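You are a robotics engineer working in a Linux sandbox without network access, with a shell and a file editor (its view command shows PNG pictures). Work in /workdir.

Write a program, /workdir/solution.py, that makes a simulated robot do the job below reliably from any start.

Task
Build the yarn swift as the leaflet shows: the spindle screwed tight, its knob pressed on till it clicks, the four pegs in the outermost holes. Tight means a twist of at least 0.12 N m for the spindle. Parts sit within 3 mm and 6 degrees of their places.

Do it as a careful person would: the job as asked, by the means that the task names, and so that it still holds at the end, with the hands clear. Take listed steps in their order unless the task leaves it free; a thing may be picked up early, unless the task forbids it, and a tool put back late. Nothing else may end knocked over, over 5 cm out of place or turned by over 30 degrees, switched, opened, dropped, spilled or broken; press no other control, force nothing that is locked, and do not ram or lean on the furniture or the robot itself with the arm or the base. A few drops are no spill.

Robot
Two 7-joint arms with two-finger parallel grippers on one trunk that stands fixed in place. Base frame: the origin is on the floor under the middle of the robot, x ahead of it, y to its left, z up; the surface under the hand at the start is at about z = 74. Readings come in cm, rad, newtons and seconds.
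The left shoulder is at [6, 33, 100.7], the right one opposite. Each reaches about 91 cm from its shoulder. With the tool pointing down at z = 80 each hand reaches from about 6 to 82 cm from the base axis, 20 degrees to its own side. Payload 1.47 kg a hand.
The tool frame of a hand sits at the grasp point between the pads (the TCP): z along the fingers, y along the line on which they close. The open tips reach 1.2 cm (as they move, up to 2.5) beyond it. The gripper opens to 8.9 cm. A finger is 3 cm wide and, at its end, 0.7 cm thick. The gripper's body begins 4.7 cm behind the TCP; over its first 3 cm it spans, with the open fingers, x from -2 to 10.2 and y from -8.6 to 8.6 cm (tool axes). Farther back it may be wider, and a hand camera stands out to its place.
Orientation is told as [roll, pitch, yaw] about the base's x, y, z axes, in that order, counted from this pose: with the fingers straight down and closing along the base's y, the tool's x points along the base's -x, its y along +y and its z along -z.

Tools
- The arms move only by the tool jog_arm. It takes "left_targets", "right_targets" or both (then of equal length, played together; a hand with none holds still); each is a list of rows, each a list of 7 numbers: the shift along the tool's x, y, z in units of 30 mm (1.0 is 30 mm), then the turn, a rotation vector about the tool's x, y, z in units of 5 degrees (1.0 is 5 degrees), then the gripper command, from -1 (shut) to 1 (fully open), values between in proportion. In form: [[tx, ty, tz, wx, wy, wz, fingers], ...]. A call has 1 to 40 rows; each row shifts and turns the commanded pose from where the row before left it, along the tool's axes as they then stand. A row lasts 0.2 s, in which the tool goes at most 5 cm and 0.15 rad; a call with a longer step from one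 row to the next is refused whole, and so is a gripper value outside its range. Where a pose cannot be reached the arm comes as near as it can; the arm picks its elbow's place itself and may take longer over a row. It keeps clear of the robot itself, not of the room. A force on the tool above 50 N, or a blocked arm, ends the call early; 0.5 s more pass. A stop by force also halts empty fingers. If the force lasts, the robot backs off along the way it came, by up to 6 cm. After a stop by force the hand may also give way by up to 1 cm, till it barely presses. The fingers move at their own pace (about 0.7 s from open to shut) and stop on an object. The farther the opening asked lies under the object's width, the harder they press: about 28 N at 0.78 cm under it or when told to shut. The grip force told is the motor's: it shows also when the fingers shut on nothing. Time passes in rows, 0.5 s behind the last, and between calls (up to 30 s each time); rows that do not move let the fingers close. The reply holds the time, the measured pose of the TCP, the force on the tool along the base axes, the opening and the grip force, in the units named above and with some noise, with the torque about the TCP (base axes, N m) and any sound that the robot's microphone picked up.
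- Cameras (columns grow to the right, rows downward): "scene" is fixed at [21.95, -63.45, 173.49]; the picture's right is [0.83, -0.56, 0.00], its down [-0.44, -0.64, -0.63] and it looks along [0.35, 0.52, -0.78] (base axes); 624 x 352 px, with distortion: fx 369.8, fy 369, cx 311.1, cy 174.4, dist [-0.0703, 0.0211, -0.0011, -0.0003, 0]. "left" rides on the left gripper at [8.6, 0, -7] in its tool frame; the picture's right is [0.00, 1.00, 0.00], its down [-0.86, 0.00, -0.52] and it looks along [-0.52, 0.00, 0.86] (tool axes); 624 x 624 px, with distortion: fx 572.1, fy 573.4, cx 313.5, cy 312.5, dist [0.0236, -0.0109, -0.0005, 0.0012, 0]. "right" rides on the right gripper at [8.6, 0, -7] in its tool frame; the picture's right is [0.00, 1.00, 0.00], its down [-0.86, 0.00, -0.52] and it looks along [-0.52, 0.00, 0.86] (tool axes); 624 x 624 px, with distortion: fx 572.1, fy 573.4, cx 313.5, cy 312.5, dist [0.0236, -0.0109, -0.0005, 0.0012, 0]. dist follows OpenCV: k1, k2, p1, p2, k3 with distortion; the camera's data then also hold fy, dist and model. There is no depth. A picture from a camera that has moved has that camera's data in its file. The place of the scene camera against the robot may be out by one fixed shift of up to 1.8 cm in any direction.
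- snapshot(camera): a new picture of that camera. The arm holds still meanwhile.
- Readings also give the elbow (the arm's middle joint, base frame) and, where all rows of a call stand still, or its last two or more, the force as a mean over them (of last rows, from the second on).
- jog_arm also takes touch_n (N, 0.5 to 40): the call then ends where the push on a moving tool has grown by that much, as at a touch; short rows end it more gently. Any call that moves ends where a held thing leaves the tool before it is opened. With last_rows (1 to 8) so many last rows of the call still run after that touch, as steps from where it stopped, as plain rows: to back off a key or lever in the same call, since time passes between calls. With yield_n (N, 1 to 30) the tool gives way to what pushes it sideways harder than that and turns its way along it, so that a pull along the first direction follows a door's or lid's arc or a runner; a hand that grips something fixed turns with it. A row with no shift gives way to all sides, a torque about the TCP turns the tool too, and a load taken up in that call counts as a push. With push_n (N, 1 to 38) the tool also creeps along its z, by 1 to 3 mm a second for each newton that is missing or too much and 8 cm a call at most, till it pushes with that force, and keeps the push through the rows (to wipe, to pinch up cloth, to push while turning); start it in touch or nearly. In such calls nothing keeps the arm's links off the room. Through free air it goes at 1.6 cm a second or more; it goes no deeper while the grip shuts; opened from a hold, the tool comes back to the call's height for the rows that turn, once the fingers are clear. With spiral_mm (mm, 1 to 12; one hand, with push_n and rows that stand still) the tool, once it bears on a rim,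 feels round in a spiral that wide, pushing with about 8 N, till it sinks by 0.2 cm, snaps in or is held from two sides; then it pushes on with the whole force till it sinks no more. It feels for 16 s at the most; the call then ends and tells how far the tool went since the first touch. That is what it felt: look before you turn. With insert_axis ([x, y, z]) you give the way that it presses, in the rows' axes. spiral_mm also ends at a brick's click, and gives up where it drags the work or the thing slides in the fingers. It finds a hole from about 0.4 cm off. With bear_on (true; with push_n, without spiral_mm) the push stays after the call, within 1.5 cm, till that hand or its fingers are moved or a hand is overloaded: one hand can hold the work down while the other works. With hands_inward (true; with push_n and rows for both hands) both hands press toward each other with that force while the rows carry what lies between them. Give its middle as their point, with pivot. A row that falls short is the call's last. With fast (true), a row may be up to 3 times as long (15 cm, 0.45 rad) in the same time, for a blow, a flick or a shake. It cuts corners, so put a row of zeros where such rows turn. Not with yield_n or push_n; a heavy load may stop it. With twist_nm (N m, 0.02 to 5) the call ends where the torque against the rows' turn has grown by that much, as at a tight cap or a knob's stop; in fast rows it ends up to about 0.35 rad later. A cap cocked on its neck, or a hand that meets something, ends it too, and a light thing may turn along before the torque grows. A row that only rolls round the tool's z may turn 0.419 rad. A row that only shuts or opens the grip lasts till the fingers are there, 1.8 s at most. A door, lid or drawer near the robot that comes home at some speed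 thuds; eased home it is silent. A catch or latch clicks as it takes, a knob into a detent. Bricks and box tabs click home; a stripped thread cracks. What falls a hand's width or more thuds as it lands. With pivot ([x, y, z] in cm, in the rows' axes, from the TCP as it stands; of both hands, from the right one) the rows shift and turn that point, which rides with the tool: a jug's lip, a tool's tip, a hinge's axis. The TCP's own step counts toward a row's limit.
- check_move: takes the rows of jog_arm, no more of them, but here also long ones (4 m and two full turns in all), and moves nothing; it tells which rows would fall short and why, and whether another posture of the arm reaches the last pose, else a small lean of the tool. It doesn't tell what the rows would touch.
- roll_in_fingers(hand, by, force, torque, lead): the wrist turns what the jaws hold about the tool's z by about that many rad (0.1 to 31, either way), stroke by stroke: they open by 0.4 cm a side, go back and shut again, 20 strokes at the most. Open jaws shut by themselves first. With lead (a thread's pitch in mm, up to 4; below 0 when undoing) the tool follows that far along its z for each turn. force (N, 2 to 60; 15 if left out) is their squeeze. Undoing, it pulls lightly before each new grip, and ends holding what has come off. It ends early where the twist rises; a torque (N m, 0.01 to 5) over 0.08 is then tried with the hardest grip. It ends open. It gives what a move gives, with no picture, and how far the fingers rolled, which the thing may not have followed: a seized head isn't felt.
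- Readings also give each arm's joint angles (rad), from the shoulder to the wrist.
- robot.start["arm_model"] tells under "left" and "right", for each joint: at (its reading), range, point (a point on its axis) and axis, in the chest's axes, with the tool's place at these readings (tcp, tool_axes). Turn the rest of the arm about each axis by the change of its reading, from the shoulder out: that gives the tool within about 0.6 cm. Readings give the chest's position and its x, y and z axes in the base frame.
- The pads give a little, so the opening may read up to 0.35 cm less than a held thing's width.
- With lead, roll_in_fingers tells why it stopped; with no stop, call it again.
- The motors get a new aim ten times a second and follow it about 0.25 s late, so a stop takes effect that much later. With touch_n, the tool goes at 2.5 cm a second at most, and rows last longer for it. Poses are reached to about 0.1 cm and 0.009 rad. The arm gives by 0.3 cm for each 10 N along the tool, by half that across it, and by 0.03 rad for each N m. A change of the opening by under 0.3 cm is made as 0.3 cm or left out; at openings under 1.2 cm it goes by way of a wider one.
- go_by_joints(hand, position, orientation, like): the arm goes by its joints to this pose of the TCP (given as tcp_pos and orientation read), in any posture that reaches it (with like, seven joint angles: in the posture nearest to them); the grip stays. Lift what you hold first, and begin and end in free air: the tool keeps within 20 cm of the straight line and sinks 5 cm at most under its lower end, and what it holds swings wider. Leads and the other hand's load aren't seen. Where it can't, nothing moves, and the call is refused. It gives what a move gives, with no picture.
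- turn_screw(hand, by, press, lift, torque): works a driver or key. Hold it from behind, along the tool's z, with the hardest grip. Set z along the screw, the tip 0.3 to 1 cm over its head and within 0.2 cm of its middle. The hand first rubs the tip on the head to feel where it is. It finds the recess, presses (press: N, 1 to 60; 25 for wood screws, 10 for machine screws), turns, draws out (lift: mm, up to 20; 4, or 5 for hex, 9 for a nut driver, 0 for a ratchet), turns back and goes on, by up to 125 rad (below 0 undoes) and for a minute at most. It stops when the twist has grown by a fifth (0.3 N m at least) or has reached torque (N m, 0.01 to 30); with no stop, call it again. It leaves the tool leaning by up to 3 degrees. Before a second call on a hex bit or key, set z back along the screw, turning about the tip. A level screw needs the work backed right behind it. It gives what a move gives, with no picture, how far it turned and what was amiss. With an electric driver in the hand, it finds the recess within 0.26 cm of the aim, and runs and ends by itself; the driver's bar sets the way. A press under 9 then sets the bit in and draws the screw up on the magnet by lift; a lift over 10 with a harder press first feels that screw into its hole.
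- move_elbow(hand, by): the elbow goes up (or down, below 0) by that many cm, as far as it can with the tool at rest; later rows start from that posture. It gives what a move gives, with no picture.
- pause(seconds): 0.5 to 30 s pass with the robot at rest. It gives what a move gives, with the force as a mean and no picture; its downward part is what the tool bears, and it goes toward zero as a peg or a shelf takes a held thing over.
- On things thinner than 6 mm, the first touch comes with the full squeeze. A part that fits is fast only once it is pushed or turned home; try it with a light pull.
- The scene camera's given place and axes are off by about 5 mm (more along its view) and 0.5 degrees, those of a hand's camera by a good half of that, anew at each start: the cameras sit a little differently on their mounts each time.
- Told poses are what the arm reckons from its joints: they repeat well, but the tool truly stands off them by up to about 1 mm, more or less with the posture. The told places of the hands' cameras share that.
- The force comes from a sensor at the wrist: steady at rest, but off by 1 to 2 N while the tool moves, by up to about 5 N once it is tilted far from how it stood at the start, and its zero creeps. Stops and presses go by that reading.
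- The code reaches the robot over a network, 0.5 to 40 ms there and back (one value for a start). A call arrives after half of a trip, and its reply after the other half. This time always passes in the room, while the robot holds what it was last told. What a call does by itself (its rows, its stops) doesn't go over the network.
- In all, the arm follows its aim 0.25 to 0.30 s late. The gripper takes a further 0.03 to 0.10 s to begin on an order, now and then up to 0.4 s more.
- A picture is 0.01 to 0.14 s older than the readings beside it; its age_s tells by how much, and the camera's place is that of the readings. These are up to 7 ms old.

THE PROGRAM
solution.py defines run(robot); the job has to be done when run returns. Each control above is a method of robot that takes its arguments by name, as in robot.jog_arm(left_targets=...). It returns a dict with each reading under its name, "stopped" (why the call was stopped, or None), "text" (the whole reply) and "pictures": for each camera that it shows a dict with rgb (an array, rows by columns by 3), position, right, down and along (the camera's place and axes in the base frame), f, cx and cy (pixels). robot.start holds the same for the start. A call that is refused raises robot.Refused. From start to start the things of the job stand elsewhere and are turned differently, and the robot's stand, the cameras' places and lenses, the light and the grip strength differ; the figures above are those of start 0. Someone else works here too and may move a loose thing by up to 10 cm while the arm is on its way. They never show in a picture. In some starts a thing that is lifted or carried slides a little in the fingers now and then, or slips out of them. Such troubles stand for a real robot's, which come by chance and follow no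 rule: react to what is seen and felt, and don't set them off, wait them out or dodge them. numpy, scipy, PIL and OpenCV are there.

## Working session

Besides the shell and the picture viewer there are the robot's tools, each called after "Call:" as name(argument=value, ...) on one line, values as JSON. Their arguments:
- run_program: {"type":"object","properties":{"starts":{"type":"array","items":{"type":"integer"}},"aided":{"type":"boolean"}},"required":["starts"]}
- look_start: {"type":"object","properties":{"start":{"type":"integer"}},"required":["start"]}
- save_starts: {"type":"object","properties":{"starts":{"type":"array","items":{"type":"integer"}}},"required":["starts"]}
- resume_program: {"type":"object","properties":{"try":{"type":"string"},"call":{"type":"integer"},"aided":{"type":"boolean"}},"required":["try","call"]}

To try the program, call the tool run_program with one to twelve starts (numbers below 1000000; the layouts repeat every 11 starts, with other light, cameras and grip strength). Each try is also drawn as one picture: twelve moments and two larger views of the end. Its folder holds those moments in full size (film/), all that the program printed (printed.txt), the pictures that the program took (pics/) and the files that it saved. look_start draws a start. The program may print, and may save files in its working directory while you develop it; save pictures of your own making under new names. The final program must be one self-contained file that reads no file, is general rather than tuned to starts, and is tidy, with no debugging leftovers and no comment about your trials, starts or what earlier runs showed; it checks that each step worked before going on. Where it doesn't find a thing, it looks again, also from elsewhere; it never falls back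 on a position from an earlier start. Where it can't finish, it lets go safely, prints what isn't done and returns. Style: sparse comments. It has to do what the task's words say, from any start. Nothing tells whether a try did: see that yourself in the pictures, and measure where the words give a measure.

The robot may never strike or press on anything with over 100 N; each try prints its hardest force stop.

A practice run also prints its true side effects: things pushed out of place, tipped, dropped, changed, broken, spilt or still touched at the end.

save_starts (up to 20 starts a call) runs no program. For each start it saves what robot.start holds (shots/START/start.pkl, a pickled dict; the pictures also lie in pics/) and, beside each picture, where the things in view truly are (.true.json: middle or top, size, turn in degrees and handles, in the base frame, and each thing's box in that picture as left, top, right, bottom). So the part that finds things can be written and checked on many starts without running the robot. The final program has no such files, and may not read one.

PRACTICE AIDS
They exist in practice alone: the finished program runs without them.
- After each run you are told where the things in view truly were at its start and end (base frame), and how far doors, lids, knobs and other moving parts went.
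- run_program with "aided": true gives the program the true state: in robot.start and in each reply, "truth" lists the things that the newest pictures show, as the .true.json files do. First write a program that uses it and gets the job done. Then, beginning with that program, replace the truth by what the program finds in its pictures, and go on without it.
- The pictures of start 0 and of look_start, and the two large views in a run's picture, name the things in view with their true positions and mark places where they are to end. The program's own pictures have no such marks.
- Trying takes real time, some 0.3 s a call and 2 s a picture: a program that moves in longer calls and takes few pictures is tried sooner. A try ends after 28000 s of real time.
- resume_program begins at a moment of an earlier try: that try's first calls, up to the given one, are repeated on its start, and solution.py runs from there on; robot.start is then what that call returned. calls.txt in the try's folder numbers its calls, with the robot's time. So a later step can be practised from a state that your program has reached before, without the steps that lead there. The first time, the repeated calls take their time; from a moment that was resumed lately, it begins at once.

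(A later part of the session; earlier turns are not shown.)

```bash
cd /workdir && cat src/e_sight* src/f_find*
```

```text
# ---------------------------------------------------------------- pictures

def sample(image, uv):
    flat = np.asarray(uv, np.float32).reshape(-1, 2)
    grid = np.concatenate([flat, np.zeros((1024 - len(flat) % 1024, 2), np.float32)]).reshape(-1, 1024, 2)
    values = cv2.remap(image, grid, None, cv2.INTER_LINEAR, borderMode=cv2.BORDER_REPLICATE)
    return values.reshape(-1, *image.shape[2:])[:len(flat)].reshape(*uv.shape[:-1], *image.shape[2:])


def disc(radius):
    return cv2.getStructuringElement(cv2.MORPH_ELLIPSE, (2 * radius + 1,) * 2)


def likeness(colours, paint, shade=0.0):
    """How well white-balanced colours go with paints (by index), from 0 to 1; shade allows them to be darker."""
    red, green, blue = np.moveaxis(np.log(colours + 6), -1, 0)
    traits = np.stack([red - green, blue - green, np.maximum(np.maximum(red, green), blue) - np.log(106)], -1)
    low, high = np.moveaxis(np.float32(list(COLOURS.values()))[paint], -2, 0)
    off = np.maximum(np.maximum(low - np.float32([0, 0, shade]) - traits, traits - high), 0) / np.float32([0.06, 0.06, 0.15])
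    return np.exp(-0.5 * np.sum(off ** 2, -1))


class View:
    """A hand camera's picture, freed of distortion and colour cast."""

    def __init__(self, picture, width, mount, tint):
        axes = np.array([picture[key] for key in ("right", "down", "along")]).T
        self.tool = Pose(picture["position"], turn(turn_of(axes))) @ CAMERA.inv()
        self.focal = np.array([picture["f"], picture.get("fy", picture["f"])])
        self.centre = np.array([picture["cx"], picture["cy"]])
        self.size, self.width = np.array(picture["rgb"].shape[1::-1]), width
        lens = np.r_[np.c_[np.diag(self.focal), self.centre], [Z]]
        maps = cv2.initUndistortRectifyMap(lens, np.array(picture.get("dist", np.zeros(5))), None, lens,
                                           self.size.tolist(), cv2.CV_32FC1)
        image = cv2.remap(np.float32(picture["rgb"]), *maps, cv2.INTER_LINEAR, borderMode=cv2.BORDER_REPLICATE)
        self.image = cv2.GaussianBlur(image, (0, 0), 0.8) / np.float32(tint)
        self.pose, self.paints, self.shade = self.tool @ mount, {}, 0.0
        self.open = np.zeros(self.size[::-1], np.uint8)
        self.open[7:-7, 7:-7] = 1
        balls = hand_balls(round(self.width, 1))
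        centres, radii = self.tool(balls[balls[:, 2] > -5, :3]), balls[balls[:, 2] > -5, 3]
        for uv, radius in zip(self.pixels(centres), radii * self.focal[0] / self.pose.local(centres)[:, 2]):
            cv2.circle(self.open, np.round(uv).astype(int), int(1.1 * radius), 0, -1)
        self.open = cv2.morphologyEx(self.open, cv2.MORPH_OPEN, disc(12))

    def pixels(self, points):
        local = self.pose.local(points)
        return local[..., :2] / np.maximum(local[..., 2:], 0.5) * self.focal + self.centre

    def rays(self, uv):
        return np.c_[(uv - self.centre) / self.focal, np.ones(len(uv))] @ self.pose.R.T

    def on_level(self, uv, height):
        rays = self.rays(uv)
        return self.pose.p + rays * ((height - self.pose.p[2]) / np.minimum(rays[:, 2], -0.05))[:, None]

    def paint(self, index):
        if index not in self.paints:
            like = likeness(self.image[::2, ::2], index, self.shade)
            self.paints[index] = cv2.resize(np.uint8(255 * like), self.size.tolist())
        return self.paints[index]

    def shaded(self):
        """The same view, with allowance for the hand's shadow."""
        view = copy.copy(self)
        view.shade, view.paints = 1.0, {}
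        return view

    def commands(self, points):
        """Whether points are near enough and seen steeply enough to be clear of glare."""
        return (angle(self.pose.p - points, Z) < 62 * DEG) & (norm(self.pose.p - points) < 65)

    def cells(self, uv):
        """Index arrays (row, column) for pixel places."""
        return tuple(np.moveaxis(np.clip(uv + 0.5, 0, self.size - 1).astype(int), -1, 0)[::-1])

    def silhouettes(self, things):
        mask = np.zeros_like(self.open)
        for thing in things:
            uv = self.pixels(thing.pose(thing.shape.points))
            cv2.fillConvexPoly(mask, cv2.convexHull(np.round(uv).astype(np.int32)), 1)
        return mask

    def around(self, point, radius):
        """The same view with only the surroundings of a point left open."""
        view, window = copy.copy(self), np.zeros_like(self.open)
        centre = np.round(np.clip(self.pixels(point), -2000, 2000)).astype(int)
        view.open = self.open * cv2.circle(window, centre, int(radius * self.focal[0] / norm(point - self.pose.p)), 1, -1)
        return view

    def spread_edges(self):
        """For eight directions, how near a clear edge of that direction is (0 to 255)."""
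        gx, gy = (cv2.Sobel(self.image, cv2.CV_32F, *order, scale=1 / 8) for order in ((1, 0), (0, 1)))
        a, b = np.sum(gx * gx - gy * gy, -1), np.sum(2 * gx * gy, -1)
        strength, direction = np.clip((np.hypot(a, b) ** 0.5 - 4) / 6, 0, 1) * self.open, np.arctan2(b, a) / 2
        layers = [np.uint8(255 * strength * (np.abs(wrap(direction - i * np.pi / 8, np.pi)) < 0.33)) for i in range(8)]
        return np.array([cv2.blur(cv2.dilate(layer, disc(3)), (5, 5)) for layer in layers])

    def outline(self, thing, others=(), hand=True):
        """The thing's edge samples that show: index, silhouette flag, pixel place and outward normal."""
        shape, pose, eye = thing.shape, thing.pose, self.pose.p
        index, rim = shape.contour(pose.local(eye))
        points = pose(shape.points[index])
        uv = self.pixels(points)
        shown = self.open[self.cells(uv)] > 0 if hand else ((uv > 8) & (uv < self.size - 9)).all(1)
        shown &= (points[:, 2] > TABLE - 0.8) | (thing.kind != "board")
        shown[shown] = self.unhidden(points[shown], thing, others)
        index, rim, points, uv = index[shown], rim[shown], points[shown], uv[shown]
        normal = unit(self.pixels(points + 0.02 * shape.tangents[index] @ pose.R.T) - uv)[:, ::-1] * [1, -1]
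        outward = self.pixels(points + 0.02 * (shape.one[index] + shape.other[index]) @ pose.R.T) - uv
        return index, rim, uv, normal * np.where(np.sum(normal * outward, 1) < 0, -1, 1)[:, None]

    def faces(self, thing, others=()):
        """The index of the thing's skin samples that show."""
        points = thing.pose(thing.shape.skin)
        facing = np.sum(unit(self.pose.p - points) * (thing.shape.skin_normals @ thing.pose.R.T), 1) > 0.45
        index = np.flatnonzero(facing & (self.open[self.cells(self.pixels(points))] > 0))
        return index[self.unhidden(points[index], thing, others)]

    def unhidden(self, points, thing, others):
        shown, eye = np.ones(len(points), bool), self.pose.p
        for other in [] if others is None else [thing] + [other for other in others if other is not thing]:
            a, b = other.middle - eye, thing.middle - eye
            if shown.any() and angle(a, b) < 1.3 * (other.shape.radius / norm(a) + thing.shape.radius / norm(b)):
                shown[shown] = ~other.shape.hides(other.pose.local(points[shown]), other.pose.local(eye),
                                                  -0.04 if other is thing else 0.0)
        return shown

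    def nearest_edges(self, uv, normal, reach, paint=None):
        """Along each normal, the offset of the likeliest edge within reach, and how clear that edge is."""
        steps = np.arange(-reach - 3, reach + 4)
        places = uv[:, None] + normal[:, None] * steps[:, None]
        colours = sum(sample(self.image, places + side * normal[:, None, ::-1] * [1, -1]) for side in (-1.5, 0, 1.5)) / 3
        slope = norm(colours[:, 2:] - colours[:, :-2])[:, 1:-1] / 2
        before, here, after, offsets = slope[:, :-2], slope[:, 1:-1], slope[:, 2:], steps[3:-3]
        clear = np.where((here >= before) & (here > after), np.maximum(here - 2.5, 0) / (here + 5), 0)
        if paint is not None:
            own = likeness(colours, paint[:, None], self.shade)
            clear = clear * np.where(paint[:, None] < 0, 1, (0.2 + 0.8 * own[:, :-6]) * (1 - 0.4 * own[:, 6:]))
        best = np.arange(len(uv)), np.argmax(clear * np.exp(-(offsets / reach) ** 2), 1)
        bend = np.minimum(before[best] - 2 * here[best] + after[best], -1e-6)
        return offsets[best[1]] + np.clip(0.5 * (before[best] - after[best]) / bend, -0.5, 0.5), clear[best]


def align(pairs, slack, frame, reaches, others=(), hand=True):
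    """Moves the things of (thing, view) pairs as one body onto the pictures' edges.

    slack: how far the body may be off along and about the axes of frame. Returns the motion.
    """
    things, moved = list({id(thing): thing for thing, _ in pairs}.values()), Pose()
    for reach in reaches:
        matches = []
        for thing, view in pairs:
            index, rim, uv, normal = view.outline(thing, others, hand)
            if len(index) > 2:
                offset, clear = view.nearest_edges(uv, normal, reach, np.where(rim, thing.shape.paint[index], -1))
                matches.append((thing, view, index, uv + normal * offset[:, None], normal, clear * (0.4 + 0.6 * rim)))
        for _ in range(3):
            off = frame.inv() @ moved @ frame
            stiffness = np.diag(np.array(slack, float) ** -2)
            pull = -stiffness @ np.r_[off.p, turn_of(off.R)]
            for thing, view, index, goal, normal, weight in matches:
                points = thing.pose(thing.shape.points[index])
                miss, local = np.sum(normal * (goal - view.pixels(points)), 1), view.pose.local(points)
                slope = np.c_[normal, -np.sum(normal * local[:, :2], 1) / local[:, 2]] * view.focal[0] / local[:, 2:]
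                slope = slope @ view.pose.R.T @ frame.R
                J = np.c_[slope, np.cross(frame.local(points) - off.p, slope)]
                weight = weight / (1 + (3 * miss / reach) ** 2) ** 2 / reach ** 2
                stiffness, pull = stiffness + J.T @ (J * weight[:, None]), pull + J.T @ (weight * miss)
            step = np.linalg.solve(stiffness, pull)
            change = frame @ Pose(off.p + step[:3], turn(step[3:]) @ off.R) @ frame.inv() @ moved.inv()
            moved = change @ moved
            for thing in things:
                thing.pose = change @ thing.pose
    return moved


def fit(things, views, slack, reaches=(10, 6, 4, 3), others=(), frame=None):
    frame = frame or Pose(things[0].middle)
    return align(list(itertools.product(things, views)), slack, frame, reaches, others)


class FingerEdges:
    """The straight edges of both fingertips that the hand's camera sees, at one opening."""

    def __init__(self, width):
        y, z = width / 2 - 0.0015 * (width - 4), finger_reach(width)
        ends = np.array([[(-1.452, 0, -0.7), (-1.452, 0, -1.9)], [(-1.1, 0, -0.22), (1.0, 0, -0.22)],
                         [(1.521, 0.35, -0.256), (1.521, 0.585, -0.256)], [(1.601, 0.685, -0.6), (1.601, 0.685, -1.5)]])
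        ends = np.concatenate([(ends + [0, y, z]) * [1, side, 1] for side in (-1, 1)])
        self.points = np.concatenate([np.linspace(*pair, 12) for pair in ends])
        self.tangents = self.one = self.other = np.repeat(unit(ends[:, 1] - ends[:, 0]), 12, 0)
        self.paint, self.middle, self.radius = np.full(len(self.points), -1), np.zeros(3), 0.0

    def contour(self, eye):
        return np.arange(len(self.points)), np.ones(len(self.points), bool)


def camera_mount(views):
    """Where the camera sits on the hand, from pictures of the fingers at several openings."""
    pairs = [(Thing(None, CAMERA.inv(), shape=FingerEdges(view.width)), view) for view in views]
    shifts = np.array(list(itertools.product(np.arange(-0.7, 0.71, 0.05), repeat=2))) @ np.eye(3)[:2]
    shifts = np.concatenate([shifts + depth * Z for depth in np.arange(-1.2, 1.21, 0.15)])
    hits = 0
    for fingers, view in pairs:
        view.pose, view.open = Pose(), np.ones_like(view.open)
        index, _, _, normal = view.outline(fingers, hand=False)
        uv = view.pixels(fingers.pose(fingers.shape.points[index]) + shifts[:, None])
        hits = hits + view.spread_edges[(directions(normal), *view.cells(uv))].sum(1)
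    for fingers, _ in pairs:
        fingers.pose = fingers.pose.moved(shifts[np.argmax(hits)])
    align(pairs, [1, 1, 1, 0.02, 0.02, 0.02], Pose(), (8, 5, 3, 3, 2), hand=False)
    return pairs[0][0].pose.inv()


def directions(normal):
    return np.round(np.arctan2(normal[:, 1], normal[:, 0]) / (np.pi / 8)).astype(int) % 8


# ---------------------------------------------------------------- finding things

FREE = [1.5, 1.5, 1.5, 0.4, 0.4, 0.4]
LEVEL = [1.5, 1.5, 0.01, 0.001, 0.001, 0.2]
RESTING = [1.0, 1.0, 0.04, 0.008, 0.008, 0.2]
RESTS = {"peg": (0, 92), "spindle": (0, 103), "crank pin": (0, 97), "crank grip": (0, 90), "knob": (0, 55, 80, 105, 130, 155, 180),
         "washer": (0, 30, 90), "hub disc": (0, 30, 90)}


def spaced(count, most):
    return np.linspace(0, count - 1, min(count, most)).astype(int)


def evidence(thing, shifts, view, others=()):
    """For the thing moved by each shift: edge hits, edge samples, paint hits and paint samples in the view."""
    sums, shape = np.zeros((4, len(shifts))), thing.shape
    index, rim, _, normal = view.outline(thing, others, hand=False)
    some = spaced(len(index), 70)
    cells = view.cells(view.pixels(thing.pose(shape.points[index[some]]) + shifts[:, None]))
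    weight = view.open[cells] * (0.4 + 0.6 * rim[some]) * len(index) / max(len(some), 1)
    sums[:2] = np.sum(weight * view.spread_edges[(directions(normal[some]), *cells)], 1) / 255, weight.sum(1)
    index = view.faces(thing, others)
    for paint in np.unique(shape.skin_paint[index]):
        own = index[shape.skin_paint[index] == paint]
        cells = view.cells(view.pixels(thing.pose(shape.skin[own[spaced(len(own), 20)]]) + shifts[:, None]))
        sums[2:] += np.mean(view.open[cells] * view.paint(paint)[cells], 1) / 255 * len(own), \
            np.mean(view.open[cells], 1) * len(own)
    return sums


def merit(sums):
    return sums[0] / (sums[1] + 12) * (0.1 + 0.9 * sums[2] / (sums[3] + 2))


def best_shift(thing, shifts, views, others=()):
    scores = merit(sum(evidence(thing, shifts, view, others) for view in views))
    return scores.max(), thing.pose.moved(shifts[np.argmax(scores)])


def close_evidence(thing, views, others=()):
    sums = np.zeros(4)
    for view in views:
        index, rim, uv, normal = view.outline(thing, others)
        if len(index) > 2:
            offset, clear = view.nearest_edges(uv, normal, 4)
            weight, pixel = 0.25 + 0.75 * rim, view.focal[0] / norm(thing.middle - view.pose.p)
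            sums[:2] += weight @ (np.minimum(clear / 0.35, 1) / (1 + (offset / (1 + 0.03 * pixel)) ** 4)), weight.sum()
        index = view.faces(thing, others)
        colours = sample(view.image, view.pixels(thing.pose(thing.shape.skin[index])))
        sums[2:] += likeness(colours, thing.shape.skin_paint[index], view.shade).sum(), len(index)
    return sums


def agreement(thing, views, others=()):
    """How well the pictures bear the thing out where it is held to be (0 to 1)."""
    return merit(close_evidence(thing, views, others))


def rest_turns(kind):
    shape = SHAPES[kind]
    for tilt in np.array(RESTS.get(kind, [0])) * DEG:
        span = (2 * np.pi * np.sin(tilt) if shape.round else np.pi / 1.5) * shape.radius
        count = int(span / 0.7) + 1
        for yaw in np.arange(count) * (2 * np.pi if shape.round else np.pi) / count:
            yield turn(Z * yaw) @ turn(Y * tilt)


def ground(points, board):
    """The height of the board or of the table under points."""
    return np.where((np.abs(board.pose.local(points)[..., :2]) < board.shape.high[:2]).all(-1), BOARD_TOP, TABLE)


def seeds(view, paint, known, spacing):
    """A grid of pixels close to unexplained patches of a paint."""
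    pixel = view.focal[0] / norm(view.on_level(view.centre[None], BOARD_TOP)[0] - view.pose.p)
    taken = view.silhouettes([thing for thing in known if paint in thing.shape.skin_paint and thing.kind != "leaflet"])
    free = 1 - cv2.dilate(taken, disc(4))
    patches = cv2.morphologyEx(np.uint8(view.paint(paint) > 110) * view.open * free, cv2.MORPH_OPEN, disc(2))
    if PAINTS[paint] in ("wood", "dark", "white"):
        borders = [cv2.morphologyEx(view.silhouettes([thing]), cv2.MORPH_GRADIENT, disc(13)) if thing.kind == "board"
                   else cv2.dilate(view.silhouettes([thing]), disc(9)) for thing in known if not thing.loose]
        patches = patches * (view.spread_edges.max(0) > 200) * (sum(borders) == 0)
    close = (cv2.distanceTransform(np.uint8(patches == 0), cv2.DIST_L2, 3) < 1.2 * pixel) & (free > 0)
    step = int(pixel * spacing)
    uv = np.argwhere(close[::step, ::step])[:, ::-1] * step
    places = view.on_level(uv, TABLE)
    return uv[on_table(places, 1.5) & view.commands(places)]


def on_table(points, margin=0.0):
    return (np.abs(points[..., :2] - TABLE_MIDDLE) < TABLE_HALF - margin).all(-1)


def guesses(kind, view, known):
    """Poses (score, pose) that one picture suggests for a thing that is not among the known ones."""
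    shape, board = SHAPES[kind], next(thing for thing in known if thing.kind == "board")
    paint = PAINTS.index("pink") if kind == "peg" else np.bincount(shape.skin_paint).argmax()
    anchor = shape.skin[shape.skin_paint == paint].mean(0) * Z
    uv = seeds(view, paint, known, 0.3 if shape.round else 0.6)
    tiles, found = uv // (156 if shape.round else 312) @ [1, 100], []
    for R in rest_turns(kind) if len(uv) else []:
        height = (R @ anchor)[2] - (shape.points @ R[2]).min()
        places = view.on_level(uv, ground(view.on_level(uv, BOARD_TOP + height), board) + height)
        for tile in np.unique(tiles):
            some = places[tiles == tile]
            found.append(best_shift(Thing(kind, Pose(some.mean(0) - R @ anchor, R)), some - some.mean(0), [view], None))
    return found


def laid(thing, supports):
    """The pose in which the thing comes to rest on the supports if it sinks and tips from where it is."""
    pose, shape = thing.pose, thing.shape
    samples = np.concatenate([shape.points[spaced(len(shape.points), 900)], shape.skin])
    supports = [other for other in supports if other is not thing and
                other.shape.distance(other.pose.local(thing.middle)) < shape.radius + 1]
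    for tip in (0.0,) if thing.kind == "knob" else (0.15, 0.15, 0.08, 0.03):
        points, centre = pose(samples), pose(shape.balls[:, :3].mean(0))
        points = points[points[:, 2] < points[:, 2].min() + 3.2]
        floor = np.full(len(points), TABLE)
        for other in supports:
            probe = points + 0.7 * Z
            for _ in range(8):
                gap = other.shape.distance(other.pose.local(probe))
                probe = probe - gap[:, None] * Z
            floor = np.where((np.abs(gap) < 0.03) & (probe[:, 2] < points[:, 2] + 0.7), np.maximum(floor, probe[:, 2]), floor)
        rise, a, b = linprog([1, 0, 0], -np.c_[np.ones(len(points)), (points - centre)[:, :2]], points[:, 2] - floor,
                             bounds=[(None, None), (-tip, tip), (-tip, tip)]).x
        pose = pose.turned(turn([b, -a, 0]), centre).moved(rise * Z)
    return pose


def knob_facing(knob, views, known):
    """The knob's outline hardly tells how it is turned: this weighs its flat side and its dark bore as well."""
    spokes = np.array([heading(a) for a in np.arange(8) * np.pi / 4])

    def worth(trial):
        contrasts = [0.0]
        for view in views:
            uv = view.pixels(trial.pose([0.3 * spokes, 0.75 * spokes]))
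            if angle(view.pose.p - trial.pose.p, -trial.pose.axis) < 70 * DEG and view.open[view.cells(uv)].all():
                bore, rim = np.log(sample(view.image, uv)[..., 1] + 6)
                contrasts.append(np.clip(np.sort(rim)[2] - np.sort(bore)[-3] - 0.1, -0.2, 0.3))
        return agreement(trial, views, known) + np.mean(contrasts) + 0.08 * (trial.pose.axis[2] > 0.99)

    centre = knob.pose(KNOB_CENTRE)
    upright, *tipped = [knob.at(Pose(centre - R @ KNOB_CENTRE, R)) for R in rest_turns("knob")]
    best = [upright] + sorted(tipped, key=worth)[-3:]
    for trial in best:
        trial.pose = laid(trial.at(trial.pose.moved(0.4 * Z)), known)
        slack = RESTING if trial is upright else RESTING[:3] + FREE[3:]
        fit([trial], views, slack, (8, 5, 3), known, Pose(trial.pose(KNOB_CENTRE)))
    return max(best, key=worth).pose


def crank_side(arm, views):
    """The white arm's pose with the red ring on the proper side."""
    ring = np.array([[CRANK_HOLE, 0, 1.8] + 0.9 * heading(a) for a in range(6)])
    red = [sum(likeness(sample(view.image, view.pixels(arm.pose(ring * [side, 1, 1]))), PAINTS.index("red")).sum()
               for view in views) for side in (1, -1)]
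    return arm.pose @ level([0, 0, 0], np.pi * (red[1] > red[0] + 1))


def settled(thing, views, known):
    """Fits a roughly placed thing to the pictures, resting on what is under it; returns how well they agree."""
    known = [other for other in known if other is not thing]
    fit([thing], views, FREE, (12, 8, 5, 3), known)
    trials = [(agreement(thing, views, known), 0.0, thing.pose)]
    if trials[0][0] < 0.2:
        return trials[0][0]
    if thing.kind == "knob":
        thing.pose = knob_facing(thing, views, known)
        return agreement(thing, views, known)
    rests = []
    for supports in (known, [other for other in known if other.kind == "board"]):
        pose = laid(thing, supports)
        if not any(norm(pose.p - rest.p) < 0.1 and angle(pose.axis, rest.axis) < 0.02 for rest in rests):
            rests.append(pose)
            trial = thing.at(pose)
            fit([trial], views, RESTING, (8, 5, 3), known)
            trials.append((agreement(trial, views, known), 0.15, trial.pose))
    quality, _, thing.pose = max(trials, key=lambda trial: trial[0] + trial[1] - 0.2 * len(overlap(thing.at(trial[2]), known)))
    if thing.kind == "white arm":
        thing.pose = crank_side(thing, views)
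    return quality


def find(kind, views, known, count, least, refuted=()):
    """Up to count things of a kind that the pictures show, with at least that agreement, besides the known ones."""
    leads = [(score, Thing(kind, pose), view) for view in views for score, pose in guesses(kind, view, known)]
    leads.sort(key=lambda lead: -lead[0])
    tried, found = [], []
    for score, thing, view in leads:
        sure = [other for quality, other in found if quality > SURE]
        if score < 0.15 + 0.3 * (len(sure) >= count) or len(tried) >= 7 + 3 * count:
            break
        if any(alike(thing, other) for other in tried) or count > 1 and overlap(thing, sure):
            continue
        tried.append(thing.at(thing.pose))
        seeing = [other for other in views if len(other.outline(thing, None)[0]) > 8]
        ray = unit(thing.middle - view.pose.p)
        thing.pose = best_shift(thing, np.arange(-7.2, 1.1, 0.4)[:, None] * ray, seeing, known)[1]
        quality = settled(thing, seeing, known)
        if thing.pose(thing.shape.points)[:, 2].min() > TABLE - 0.6 and not overlap(thing, known, 0.45):
            found.append((quality, thing))
    chosen = []
    for quality, thing in sorted(found, key=lambda pair: -pair[0]):
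        doubt = any(other.kind == kind and alike(thing, other) for other in refuted)
        if quality > (SURE if doubt else least) and len(chosen) < count and not overlap(thing, chosen):
            chosen.append(thing)
    return chosen


def alike(a, b):
    """Whether two guesses are much the same."""
    column = 2 if a.shape.round else 0
    sense = a.pose.R[:, column] @ b.pose.R[:, column]
    same_way = a.kind == "knob" or (sense if a.shape.round else abs(sense)) > 0.93
    return same_way and norm(a.middle - b.middle) < 0.4 * a.shape.radius + 0.3


def overlap(thing, others, depth=0.3):
    """Those of the others into which the thing reaches."""
    points = thing.pose(np.concatenate([thing.shape.skin, thing.shape.balls[:, :3]]))
    return [other for other in others if other is not thing and other.shape.distance(other.pose.local(points)).min() < -depth]


def find_board(views):
    """The board with its racks, and the leaflet behind it."""
    grey = np.concatenate([view.on_level(np.argwhere((view.paint(PAINTS.index("grey")) * view.open)[::8, ::8] > 200)[:, ::-1] * 8,
                                         BOARD_TOP) for view in views])
    plan = np.zeros((2 * np.array(TABLE_HALF[::-1])).astype(int), np.uint8)
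    cells = np.round(grey[:, :2] - TABLE_MIDDLE + TABLE_HALF).astype(int)
    plan[tuple(cells[((cells >= 0) & (cells < plan.shape[::-1])).all(1)].T[::-1])] = 1
    plan = cv2.morphologyEx(cv2.morphologyEx(plan, cv2.MORPH_CLOSE, disc(1)), cv2.MORPH_OPEN, disc(2))
    cover = cv2.blur(np.float32(plan), (34, 82), borderType=cv2.BORDER_CONSTANT)
    if cover.max() < 0.4:
        raise Trouble("the work board is not in sight")
    rough = np.r_[np.array(cv2.minMaxLoc(cover)[3]) + TABLE_MIDDLE - TABLE_HALF, TABLE]
    grid = np.array([(x, y, 0) for x in np.arange(-4, 4.1, 0.4) for y in np.arange(-5, 5.1, 0.4)])
    trials = [best_shift(Thing("board", level(rough, yaw * DEG)), grid, views) for yaw in range(-6, 7)]
    board = Thing("board", max(trials, key=lambda trial: trial[0])[1], loose=False)
    things = [board] + [Thing(kind, board.pose @ level([x, y, 0.9], yaw * DEG), loose=False) for kind, x, y, yaw in FIXTURES]
    fit(things, views, LEVEL, (12, 8, 5, 4), things)
    grid = np.array([(x, y, 0) for x in np.arange(-2, 5, 0.5) for y in np.arange(-14, 14.1, 0.5)])
    leaflet = Thing("leaflet", board.pose @ Pose([18, 0, 0]), loose=False)
    leaflet.pose = best_shift(leaflet, grid, views)[1]
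    fit([leaflet], views, LEVEL, (10, 5))
    return things + [leaflet]


def register(views, things):
    """Evens out the small errors of the views' poses, so that all of them agree on the given things."""
    for view in views:
        copies = [thing.at(thing.pose) for thing in things]
        frame = Pose(view.on_level(view.centre[None], BOARD_TOP)[0])
        view.pose = fit(copies, [view], [0.2, 0.2, 0.05, 0.003, 0.003, 0.004], (8, 5, 3), copies, frame).inv() @ view.pose


def white_balance(views):
    """The camera's tint, taking the commonest dull colour in the pictures for the grey board."""
    colours = []
    for view in views:
        uv = np.argwhere(view.open[::6, ::6])[:, ::-1] * 6
        places = view.on_level(uv, BOARD_TOP)
        colours.append(sample(view.image, uv[on_table(places)]))
    colours = np.concatenate(colours) + 1
    chroma = np.log(colours[:, ::2] / colours[:, 1:2])
    middle = np.array([-0.03, 0.06])
    for width in (0.25, 0.15, 0.08, 0.05):
        near = norm(chroma - middle) < width
        middle = np.median(chroma[near], 0)
    return np.median(colours[near], 0) / 100
```

```bash
cd /workdir && cat src/g_plan* src/h_cell*
```

```text
# ---------------------------------------------------------------- grips and routes

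HOVER, SPARE, HOP, FAIR = 4.5, 0.9, 2.5, 5.0
# Where on the pads a part is held: offset across the fingers, distance from their tips, and cost.
PADS = [(0, 1.3, 0), (0, 0.7, 0.3), (0.8, 0.6, 0.8), (-0.8, 0.6, 0.8), (1.0, 0.45, 1.5), (-1.0, 0.45, 1.5)]
RING_PADS = [(0, 0.3, 0), (0.9, 0.15, 0.8), (-0.9, 0.15, 0.8), (1.1, 0.05, 1.4), (-1.1, 0.05, 1.4)]
BAR_PADS = [(0, 0.72, 0), (0, 0.45, 0.4), (0, 0.15, 1.0)]
SLIGHT, STEEP, ACROSS = (0, 10, 20, 30), (0, 15, 30, 45), (30, 40, 50, 60, 75, 90, 110, 130)
# For each part: (x, z) of the contact, width there, the tool's angles to the part's axis, pads, and cost.
HOLDS = {
    "cross foot": [((x, 0.9), 3.6, SLIGHT, BAR_PADS, 0.5 * (abs(x) - 3.8)) for x in (-7, -3.8, 3.8, 7)],
    "blue arm": [((x, 0.9), 3.0, SLIGHT, BAR_PADS, 0.7 * (abs(x) - 3.5)) for x in (-7, -3.5, 3.5, 7)],
    "washer": [((0, 0.42), 4.1, SLIGHT + (45, 60), RING_PADS, 0)],
    "hub disc": [((0, 0.42), 3.4, SLIGHT + (45, 60), RING_PADS, 0)],
    "spindle": [((0, 5.6), 1.4, (0, 15) + ACROSS, PADS, 0), ((0, 2.65), 3.0, ACROSS, PADS, 0.6)],
    "knob": [((0, 0.9), 2.7, range(0, 180, 15), PADS[1:4], -0.3)],
    "peg": [((0, 8.6), 2.0, STEEP, PADS[:2], 0), ((0, 4.7), 1.3, ACROSS, PADS, 0), ((0, 6.0), 1.3, ACROSS, PADS[:2], 0.2)],
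    "crank pin": [((0, 4.6), 0.8, (0, 15) + ACROSS, PADS, 0)],
    "crank grip": [((0, 2.0), 2.1, STEEP + (60, 75, 90), PADS, 0)],
}
HOLDS["white arm"] = HOLDS["blue arm"]


class Grips:
    """Ways to hold a part: the tool's poses in the part's frame, with their widths and costs."""

    def __init__(self, poses, widths, costs):
        self.poses, self.widths, self.costs = poses, np.array(widths), np.array(costs, float)


@functools.lru_cache(None)
def grips_of(kind):
    found = []
    for (x, z), width, angles, pads, cost in HOLDS[kind]:
        balls = hand_balls(round(width + SPARE, 1))
        tilts = sorted({side * a * DEG for a in angles for side in (-1, 1)})
        for tilt, (offset, depth, pad_cost) in itertools.product(tilts, pads):
            for R in [tool_axes(0, tilt)] + [tool_axes(np.pi, tilt)] * (not SHAPES[kind].round):
                tool = Pose([x, 0, z] - R @ [offset, 0, finger_reach(width) - depth], R)
                centres = np.concatenate([tool.back(distance)(balls[:, :3]) for distance in (0, 1, 2, 3)])
                if (SHAPES[kind].distance(centres) - np.tile(balls[:, 3], 4)).min() > 0.25:
                    found.append((tool, width, cost + pad_cost))
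    return Grips(*zip(*found))


def equivalents(kind, pose):
    """The poses in which a part fills the same room; those of a round part begin with its y level."""
    if not SHAPES[kind].round:
        return [pose] if kind == "white arm" else [pose, pose @ level([0, 0, 0], np.pi)]
    across = np.cross(Z, pose.axis) if norm(pose.axis[:2]) > 0.12 else np.cross(pose.axis, X)
    first = Pose(pose.p, np.c_[np.cross(unit(across), pose.axis), unit(across), pose.axis])
    ends = [first]
    if kind in ("washer", "hub disc", "crank grip"):
        ends.append(first.turned(turn(np.pi * unit(across)), first(SHAPES[kind].middle)))
    return [end @ level([0, 0, 0], spin) for end in ends for spin in np.arange(24) * np.pi / 12]


def strain(arm, p, R):
    """How hard tool poses are for the arm, by its reach and its last joint."""
    wrist, roll = arm.chain.rough(p, R)
    far, roll = norm(wrist), np.abs(roll)
    cost = (np.maximum(far - 58, 0) / 5) ** 2 + (np.maximum(36 - far, 0) / 6) ** 2 + 0.06 * roll ** 2
    return np.where((far < 63.5) & (roll < 2.5), cost + (np.maximum(roll - 2, 0) / 0.5) ** 2, np.inf)


def crowding(p, R, width, entry, things, ease):
    """A cost for how close the hand comes to things on its ways in and out; infinite where it would touch."""
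    shut, wide = hand_balls(round(width, 1)), hand_balls(round(width + SPARE, 1))
    steps = [(shut, 0, 0), (wide, 0, 0), (wide, 0, 0.45), (shut, 0, 0.45)]
    steps += [(wide, back, 0.2) for back in (1.5, 3, HOVER)] + [(shut, 0, up) for up in np.arange(1.5, entry + 3, 1.5)]
    cost, live = np.zeros(len(p)), np.arange(len(p))
    for balls, back, up in steps:
        if len(live):
            centres = placed(balls, p[live] - back * R[live, :, 2] + up * Z, R[live])
            gap = clearance(centres, balls[:, 3] + 0.4 * (balls[:, 3] > 1) - ease, things, 0.6)
            tight = np.where(gap < 0.14, np.inf, 12 * (0.6 - gap) ** 2) if up else np.where(gap < 0.04, np.inf, 0)
            cost[live] = np.maximum(cost[live], tight)
            live = live[np.isfinite(cost[live])]
    return cost


class Stances:
    """For each arm and grip, the best tool pose that holds a part at a pose, and its cost."""

    def __init__(self, arms, thing, grips, pose, entry, things, favour=None, ease=0.0):
        things = [other for other in things if other is not thing]
        (frame_p, frame_R), (grip_p, grip_R) = stack(equivalents(thing.kind, pose)), stack(grips.poses)
        p, R = placed(grip_p, frame_p, frame_R).reshape(-1, 3), (frame_R[:, None] @ grip_R).reshape(-1, 3, 3)
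        lean, slant = np.arccos(np.clip(-R[:, 2, 2], -1, 1)), np.abs(R[:, 2, 1])
        posture = np.where((lean < 75 * DEG) & (slant < 0.55), (lean / 0.9) ** 2 + 5 * slant ** 2, np.inf)
        costs = np.array([posture + np.maximum(strain(arm, p, R), strain(arm, p - HOVER * R[..., 2], R)) for arm in arms])
        widths = np.tile(grips.widths, len(frame_p))
        for width in np.unique(widths):
            live = np.flatnonzero(np.isfinite(costs.min(0)) & (widths == width))
            costs[:, live] += crowding(p[live], R[live], width, entry, things, ease)
        for arm, cost in zip(arms, costs):
            if favour:
                cost += favour(arm, p, R)
            table = cost.reshape(len(frame_p), -1)
            table[np.argsort(np.argsort(table, 0), 0) > 2] = np.inf
            live = np.flatnonzero(np.isfinite(cost))
            if len(live):
                cost[live[~arm.reaches(p[live], R[live], things)]] = np.inf
        costs = costs.reshape(len(arms), len(frame_p), -1)
        self.costs, self.best = costs.min(1), costs.argmin(1) * len(grip_p) + np.arange(len(grip_p))
        self.p, self.R = p, R

    def tool(self, arm, grip):
        return Pose(self.p[self.best[arm, grip]], self.R[self.best[arm, grip]])


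class Station:
    """A place for a part on a support; entry is how far the part goes into it or onto it."""

    def __init__(self, support, local, entry=0.0, cost=0.0):
        self.support, self.local, self.entry, self.cost = support, local, entry, cost

    @property
    def pose(self):
        return self.support.pose @ self.local

    @property
    def mouth(self):
        return self.pose.p + self.entry * Z


def footprint_gap(thing, other):
    """The distance between two things as seen from above."""
    hulls = [cv2.convexHull(np.float32(t.pose(t.shape.points)[:, :2])) for t in (thing, other)]
    return min(-cv2.pointPolygonTest(hull, point.tolist(), True) for hull, points in (hulls, hulls[::-1])
               for point in np.linspace(points[:, 0], np.roll(points[:, 0], 1, 0), 12).reshape(-1, 2))


def waypoints(thing, things):
    """Stations, clear of the swift, where a part may wait or be gripped anew."""
    kind, shape, board = thing.kind, thing.shape, things[0]
    others = [other for other in things[1:] if other is not thing]
    holes = [(other, Pose([x, 0, top])) for other in others if not other.shape.round
             for x, radius, _, top in other.shape.bores if radius == 0.54 and ("rack" in other.kind or abs(x) == 9.5)]
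    holes = [(rack, mouth) for rack, mouth in holes if not overlap(Thing("knob", rack.pose @ mouth.moved(0.3 * Z)), others, 0)]
    headings = [turn(Z * yaw) for yaw in np.arange(8) * np.pi / 4]
    stations, rests = [], [(turn(Z * np.pi / 2), 8, 0.0)]
    if kind in ("peg", "crank pin", "spindle"):
        depth = 2.0 if kind == "spindle" else 1.5
        stations = [Station(rack, mouth.moved(-depth * Z), depth) for rack, mouth in holes if "rack" in rack.kind]
        rests = [(R @ turn(Y * RESTS[kind][1] * DEG), 2, 1.0) for R in headings]
    elif kind == "knob":
        holes.sort(key=lambda hole: (hole[0].pose @ hole[1]).p[0])
        cradles = [R @ turn(Y * tilt * DEG) for R in headings for tilt in (80, 105)]
        stations = [Station(rack, mouth @ Pose(1.29 * Z - R @ KNOB_CENTRE, R)) for rack, mouth in holes[:3] for R in cradles]
    if kind in ("knob", "washer", "hub disc"):
        rests += [(R @ turn(Y * 25 * DEG), 1, 0.5) for R in headings]
    for R, count, cost in rests:
        offset = R @ shape.middle * [1, 1, 0] + (shape.points @ R[2]).min() * Z
        spots = [Station(board, Pose([x, y, 0] - offset, R), cost=cost) for y in (0, -8, 8, -16, 16, -26, 26)
                 for x in (-22.5, -27)]
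        free = (spot for spot in spots if all(footprint_gap(thing.at(spot.pose), other) > 3 for other in others))
        stations += itertools.islice(free, count)
    return stations


class Route:
    """The cheapest way of a part to one of its goals, by way of other stations if need be."""

    def __init__(self, arms, thing, goals, things, direct=False):
        self.arms, self.thing, self.goals, self.things, self.grips = arms, thing, goals, things, grips_of(thing.kind)
        self.stations, self.tables, self.widened = [], [], direct
        self.add(goals)

    def add(self, stations):
        self.stations += stations
        self.tables += [Stances(self.arms, self.thing, self.grips, station.pose, station.entry, self.things).costs
                        for station in stations]
        hops = np.array([self.hops(table, station.pose).min((1, 2)) for station, table in zip(self.stations, self.tables)])
        self.onward = np.where(np.arange(len(hops)) < len(self.goals), 0.0, np.inf)
        for _ in range(3):
            self.onward = np.minimum(self.onward, HOP + (hops + self.onward).min(1))

    def hops(self, table, pose):
        """The cost of carrying the part from the pose to each station, for each arm and grip."""
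        costs = table + self.grips.costs + self.tables + np.array([station.cost for station in self.stations])[:, None, None]
        if self.thing.kind == "knob" and pose.axis[2] < 0.89:
            costs[[station.entry > 0 for station in self.stations]] = np.inf
        return costs

    def first_move(self, favour=None):
        """The arm, the tool's pose, the grip's index and the station for the next move, or None."""
        thing = self.thing
        here = Stances(self.arms, thing, self.grips, thing.pose, thing.entry, self.things, favour)
        totals = self.hops(here.costs, thing.pose) + self.onward[:, None, None]
        if totals.min() > FAIR and np.isfinite(here.costs.min()) and not self.widened:
            self.widened = True
            self.add(waypoints(thing, self.things))
            totals = self.hops(here.costs, thing.pose) + self.onward[:, None, None]
        station, arm, grip = np.unravel_index(np.argmin(totals), totals.shape)
        self.cost = totals.min()
        return (self.arms[arm], here.tool(arm, grip), grip, self.stations[station]) if np.isfinite(self.cost) else None


# ---------------------------------------------------------------- keeping track

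PARTS = ["foot", "blue arm", "white arm", "cross foot", "peg", "peg", "peg", "peg", "washer", "hub disc", "knob",
         "crank grip", "spindle", "crank pin"]
SHIFT = [0.2, 0.2, 0.025, 1e-4, 1e-4, 1e-4]
IN_HAND = [0.05, 0.03, 0.05, 0.015, 0.03, 0.015]
IN_HOLE = [0.1, 0.1, 0.1, 0.04, 0.04, 0.02]


def overlook(arm, x, y, swivel=0.0, distance=42):
    R = tool_axes(np.pi + swivel * arm.side, (25 if x > 50 else 10) * DEG)
    return Pose([x, y, BOARD_TOP] - R @ CAMERA([0, 0, distance]), R)


def overlooks(arm, swivel=0.0, distance=42):
    """Poses from which the arm's camera covers its half of the table."""
    spots = (70, 50), (70, 28), (70, 6), (45, 6), (45, 28), (45, 50)
    return [overlook(arm, x, y * arm.side, swivel, distance) for x, y in spots]


def showing(views, thing, others):
    """The views that show enough of the thing to judge it."""
    return [view for view in views if len(view.outline(thing, others)[0]) >
            min(150, 0.5 * len(thing.shape.contour(thing.pose.local(view.pose.p))[0]))]


def sweep(things, views, turns, about, shifts, others=()):
    """The best score and motion of the things as one body, among all these turns about a point and shifts."""
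    trials = []
    for R in turns:
        motion = Pose().turned(R, about)
        moved = [thing.at(motion @ thing.pose) for thing in things]
        scores = merit(sum(evidence(thing, shifts, view, moved + list(others)) for thing in moved for view in views))
        trials.append((scores.max(), motion.moved(shifts[np.argmax(scores)])))
    return max(trials, key=lambda trial: trial[0])


def move(things, motion):
    for thing in things:
        thing.pose = motion @ thing.pose


def grid(one, other, reach, step):
    steps = np.arange(-round(reach / step), round(reach / step) + 1) * step
    return np.array([a * one + b * other for a in steps for b in steps])


class Cell:
    """The two arms and what is known of the things on the table."""

    def __init__(self, robot):
        self.robot, self.reading = robot, robot.start
        self.arms = [Arm(self, name) for name in ("left", "right")]
        self.parts = [Thing(kind, Pose([*TABLE_MIDDLE, TABLE])) for kind in PARTS]
        self.things, self.lost, self.refuted = [], list(self.parts), []
        self.foot = self.parts[0]
        self.base, self.rotor = [self.foot], []

    @property
    def free(self):
        """The parts that lie about."""
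        taken = self.base + self.rotor + [arm.held for arm in self.arms]
        return [thing for thing in self.things if thing.loose and thing not in taken]

    def but(self, *things):
        return [thing for thing in self.things if thing not in things]

    @property
    def nearest_arm(self):
        return min(self.arms, key=lambda arm: norm(self.foot.pose.p - arm.chain.shoulder))

    def make_way_for(self, arm):
        for other in self.arms:
            if other is not arm and other.pose.gap(other.rest)[0] > 5:
                other.glide(other.rest)

    def lose(self, thing):
        self.things.remove(thing)
        self.lost.append(thing)

    def survey(self):
        for arm in self.arms:
            arm.jump(arm.rest)
        views = []
        for arm in self.arms:
            pictures = []
            for pose in overlooks(arm):
                arm.travel(pose, OPEN)
                pictures.append(arm.picture())
                if len(pictures) == 1:
                    fingers = [arm.view(pictures[0])]
                    for opening in 6.6, 4.4, 2.2:
                        arm.fingers(opening)
                        fingers.append(arm.view())
                    arm.mount = camera_mount(fingers)
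            arm.tint = white_balance([arm.view(picture) for picture in pictures])
            views += [arm.view(picture) for picture in pictures]
        self.things += find_board(views)
        register(views, self.things)
        self.seek(views, SURE)
        self.search(views)

    def seek(self, views, least):
        """Takes the lost parts back among the known things as far as the pictures show them."""
        for thing in list(self.lost):
            if thing.station and thing.station.entry and self.on_station(thing, views) > least:
                self.lost.remove(thing)
                self.things.append(thing)
        for kind in sorted({thing.kind for thing in self.lost}, key=PARTS.index):
            wanted = [thing for thing in self.lost if thing.kind == kind]
            for found in find(kind, views, self.things, len(wanted), least, self.refuted):
                thing = min(wanted, key=lambda thing: norm(thing.middle - found.middle))
                thing.pose, thing.entry, thing.station = found.pose, 0.0, None
                wanted.remove(thing)
                self.lost.remove(thing)
                self.things.append(thing)

    def search(self, views=()):
        """Looks for the lost parts, first around their last places, then all over the table and from other sides."""
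        views = list(views)
        for swivel, distance in [(0.0, 42)][len(views):] + [(0.7, 36), (-0.7, 39)]:
            spots = [(arm, pose) for arm in self.arms for pose in overlooks(arm, swivel, distance)
                     if self.lost and arm.reaches(*stack([pose]), self.things)[0] and arm.room([pose], self.things)[0] > 1]
            spots.sort(key=lambda spot: norm(spot[1](CAMERA([0, 0, distance])) - self.lost[0].middle))
            for batch in spots[:3], spots[3:]:
                if not self.lost:
                    return
                for arm, pose in sorted(batch, key=lambda spot: spot[0].name):
                    arm.travel(pose, OPEN)
                    views.append(arm.view())
                    register(views[-1:], self.things)
                self.follow_swift(views[-len(batch):])
                self.review(views[-len(batch):])
                self.seek(views, SURE)
            self.seek(views, LIKELY)
        if self.lost:
            raise Trouble(f"the {self.lost[0].kind} is nowhere to be seen")

    def on_station(self, thing, views):
        """Fits a part to the pictures on the way into its station; returns how well they agree."""
        station, others, trials = thing.station, self.but(thing), []
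        heights = np.arange(0, station.entry + 0.3, 0.1)[:, None] * Z
        for shifts in heights, (heights[:, None] + grid(X, Y, 0.45, 0.15)).reshape(-1, 3):
            trial = thing.at(station.pose)
            if trials or agreement(trial, views, others) < SURE:
                trial.pose = best_shift(trial, shifts, views, others)[1]
            fit([trial], views, IN_HOLE, (8, 5, 3), others)
            trials.append((agreement(trial, views, others), trial.pose))
            if trials[-1][0] > SURE:
                break
        quality, pose = max(trials, key=lambda pair: pair[0])
        if quality > LIKELY:
            thing.pose, thing.entry = pose, max(station.mouth[2] - pose.p[2], 0.01)
        return quality

    def follow_swift(self, views):
        """Brings the base, which may slide, and the rotor, which turns on it, up to date; False if they are gone."""
        def refit():
            fit(group, views, [play, play, 0.005, 1e-4, 1e-4, 0.05], (14, 9, 6, 4, 3), self.things, Pose(self.foot.pose.p))
            sums = sum(close_evidence(thing, views, self.things) for thing in group[:2])
            return merit(sums) if sums[1] > 70 and sums[3] > 15 else 1.0

        for group, play in (self.base, 0.3), (self.rotor, 0.003):
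            if self.foot in self.things and group:
                hub, before = self.foot.pose.p, group[0].pose
                quality = refit()
                if quality < 0.4:
                    span, shifts = (45, grid(X, Y, 11, 0.35)) if group is self.base else (90, np.zeros((1, 3)))
                    turns = [turn(Z * yaw * DEG) for yaw in np.arange(-span, span + 1, 1.5)]
                    score, motion = sweep(group[:2], views, turns, hub, shifts, self.base if group is self.rotor else ())
                    fitted = group[0].pose
                    move(group, motion)
                    swept = refit() if score > LIKELY else 0.0
                    if swept < max(quality + 0.15, 0.45):
                        move(group, (fitted if quality > 0.2 else before) @ group[0].pose.inv())
                        if quality < 0.2:
                            return False
                if group is self.base:
                    move(self.rotor, Pose(self.foot.pose.p - hub))
        return True

    def review(self, views, focus=None):
        """Checks the free parts in view against the pictures; those that are not where they were count as lost."""
        for thing in self.free:
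            steep = [view for view in views if view.commands(thing.middle)]
            seeing = views if thing is focus else showing(steep, thing, self.things)
            if seeing and (thing is focus or agreement(thing, seeing, self.things) < 0.4):
                before = thing.at(thing.pose)
                quality = self.on_station(thing, seeing) if thing.entry else settled(thing, seeing, self.things)
                if quality < (0.4 if thing is focus else LIKELY):
                    thing.pose = before.pose
                    self.refuted.append(before)
                    self.lose(thing)

    def check_hold(self, arm, view):
        """Corrects how the part sits in the fingers by the picture, and blanks the part out of it."""
        pads, views = view.tool @ Pose([0, 0, finger_reach(arm.span) - 0.7]), [view.shaded()]
        trials, slides = [], grid(pads.R[:, 0], pads.axis, 2, 0.1)
        for doubt, tilts in (0.0, []), (0.12, [0]), (0.2, range(-45, 46, 3)):
            trial = arm.held.at(view.tool @ arm.hold)
            if tilts:
                move([trial], sweep([trial], views, [turn(pads.R[:, 1] * tilt * DEG) for tilt in tilts], pads.p, slides)[1])
            fit([trial], views, IN_HAND, (8, 5, 3), frame=pads)
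            trials.append((agreement(trial, views) - doubt, trial))
            if trials[-1][0] > 0.65 or tilts and trial.kind == "knob":
                break
        thing = max(trials, key=lambda pair: pair[0])[1]
        arm.hold = view.tool.inv() @ thing.pose
        view.open = view.open * (1 - cv2.dilate(view.silhouettes([thing]), disc(4)))

    def correct(self, arm, views, things, reaches, window=None):
        """Shifts the arm's reckoning, and the views with it, so that the things lie where they are known to."""
        copies = [thing.at(thing.pose) for thing in things]
        point = arm.pose.p if window is None else window
        parts = [(view if window is None else view.around(window, 3.0)).shaded() for view in views]
        shift = point - fit(copies, parts, SHIFT, reaches, copies + self.but(arm.held, *things), Pose(point))(point)
        arm.offset = arm.offset + shift
        for view in views:
            view.pose = view.pose.moved(shift)

    def beside(self, arm, hover, opening):
        """A pose for a second picture: to one side of the hover pose, and higher than a standing peg."""
        things, poses = self.but(arm.held), []
        balls = arm.balls(None if arm.held else round(opening, 1))
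        for side, up in itertools.product((8, -8, 5, -5), (0, 3)):
            pose = hover.back(2).moved(side * hover.R[:, 1])
            while (pose(balls[:, :3])[:, 2] - balls[:, 3]).min() < ABOVE_PEGS:
                pose = pose.back(0.5).moved(0.15 * Z)
            poses.append(pose.back(up))
        p, R = stack(poses)
        costs = strain(arm, p, R) + np.repeat([0, 0, 1.5, 1.5], 2) + np.tile([0, 0.7], 4) + 0.01 * norm(p - arm.pose.p)
        costs[(clearance(placed(balls, p, R), balls[:, 3], things) < 1.2) | ~arm.reaches(p, R, things)] = np.inf
        return poses[np.argmin(costs)] if np.isfinite(costs.min()) else hover.back(3)

    def look(self, arm, poses, opening=None):
        """Takes pictures from the poses and squares the arm's reckoning with the things that lie still."""
        views = []
        for pose in poses:
            arm.travel(pose, opening)
            views.append(arm.view())
            if arm.held:
                self.check_hold(arm, views[-1])
        arm.offset = np.zeros(3)
        self.correct(arm, views, self.but(arm.held, *self.base, *self.rotor), (10, 6, 4, 3))
        return views

    def overview(self, arm):
        """Pictures of the whole swift from above."""
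        x, y, _ = self.foot.pose.p
        views = self.look(arm, [overlook(arm, x + 3, y + side * arm.side) for side in (8, -6)])
        if not self.follow_swift(views):
            raise Trouble("the swift is not to be seen")
        return views

    def inspect(self, arm, poses, opening=None, focus=None):
        """Takes close pictures and brings the things up to date with them."""
        views = self.look(arm, poses, opening)
        if not self.follow_swift([view.shaded() for view in views]):
            self.overview(arm)
            raise Moved("the swift has moved")
        self.review([view.shaded() for view in views], focus)
        self.seek(views, SURE)
        return views
```

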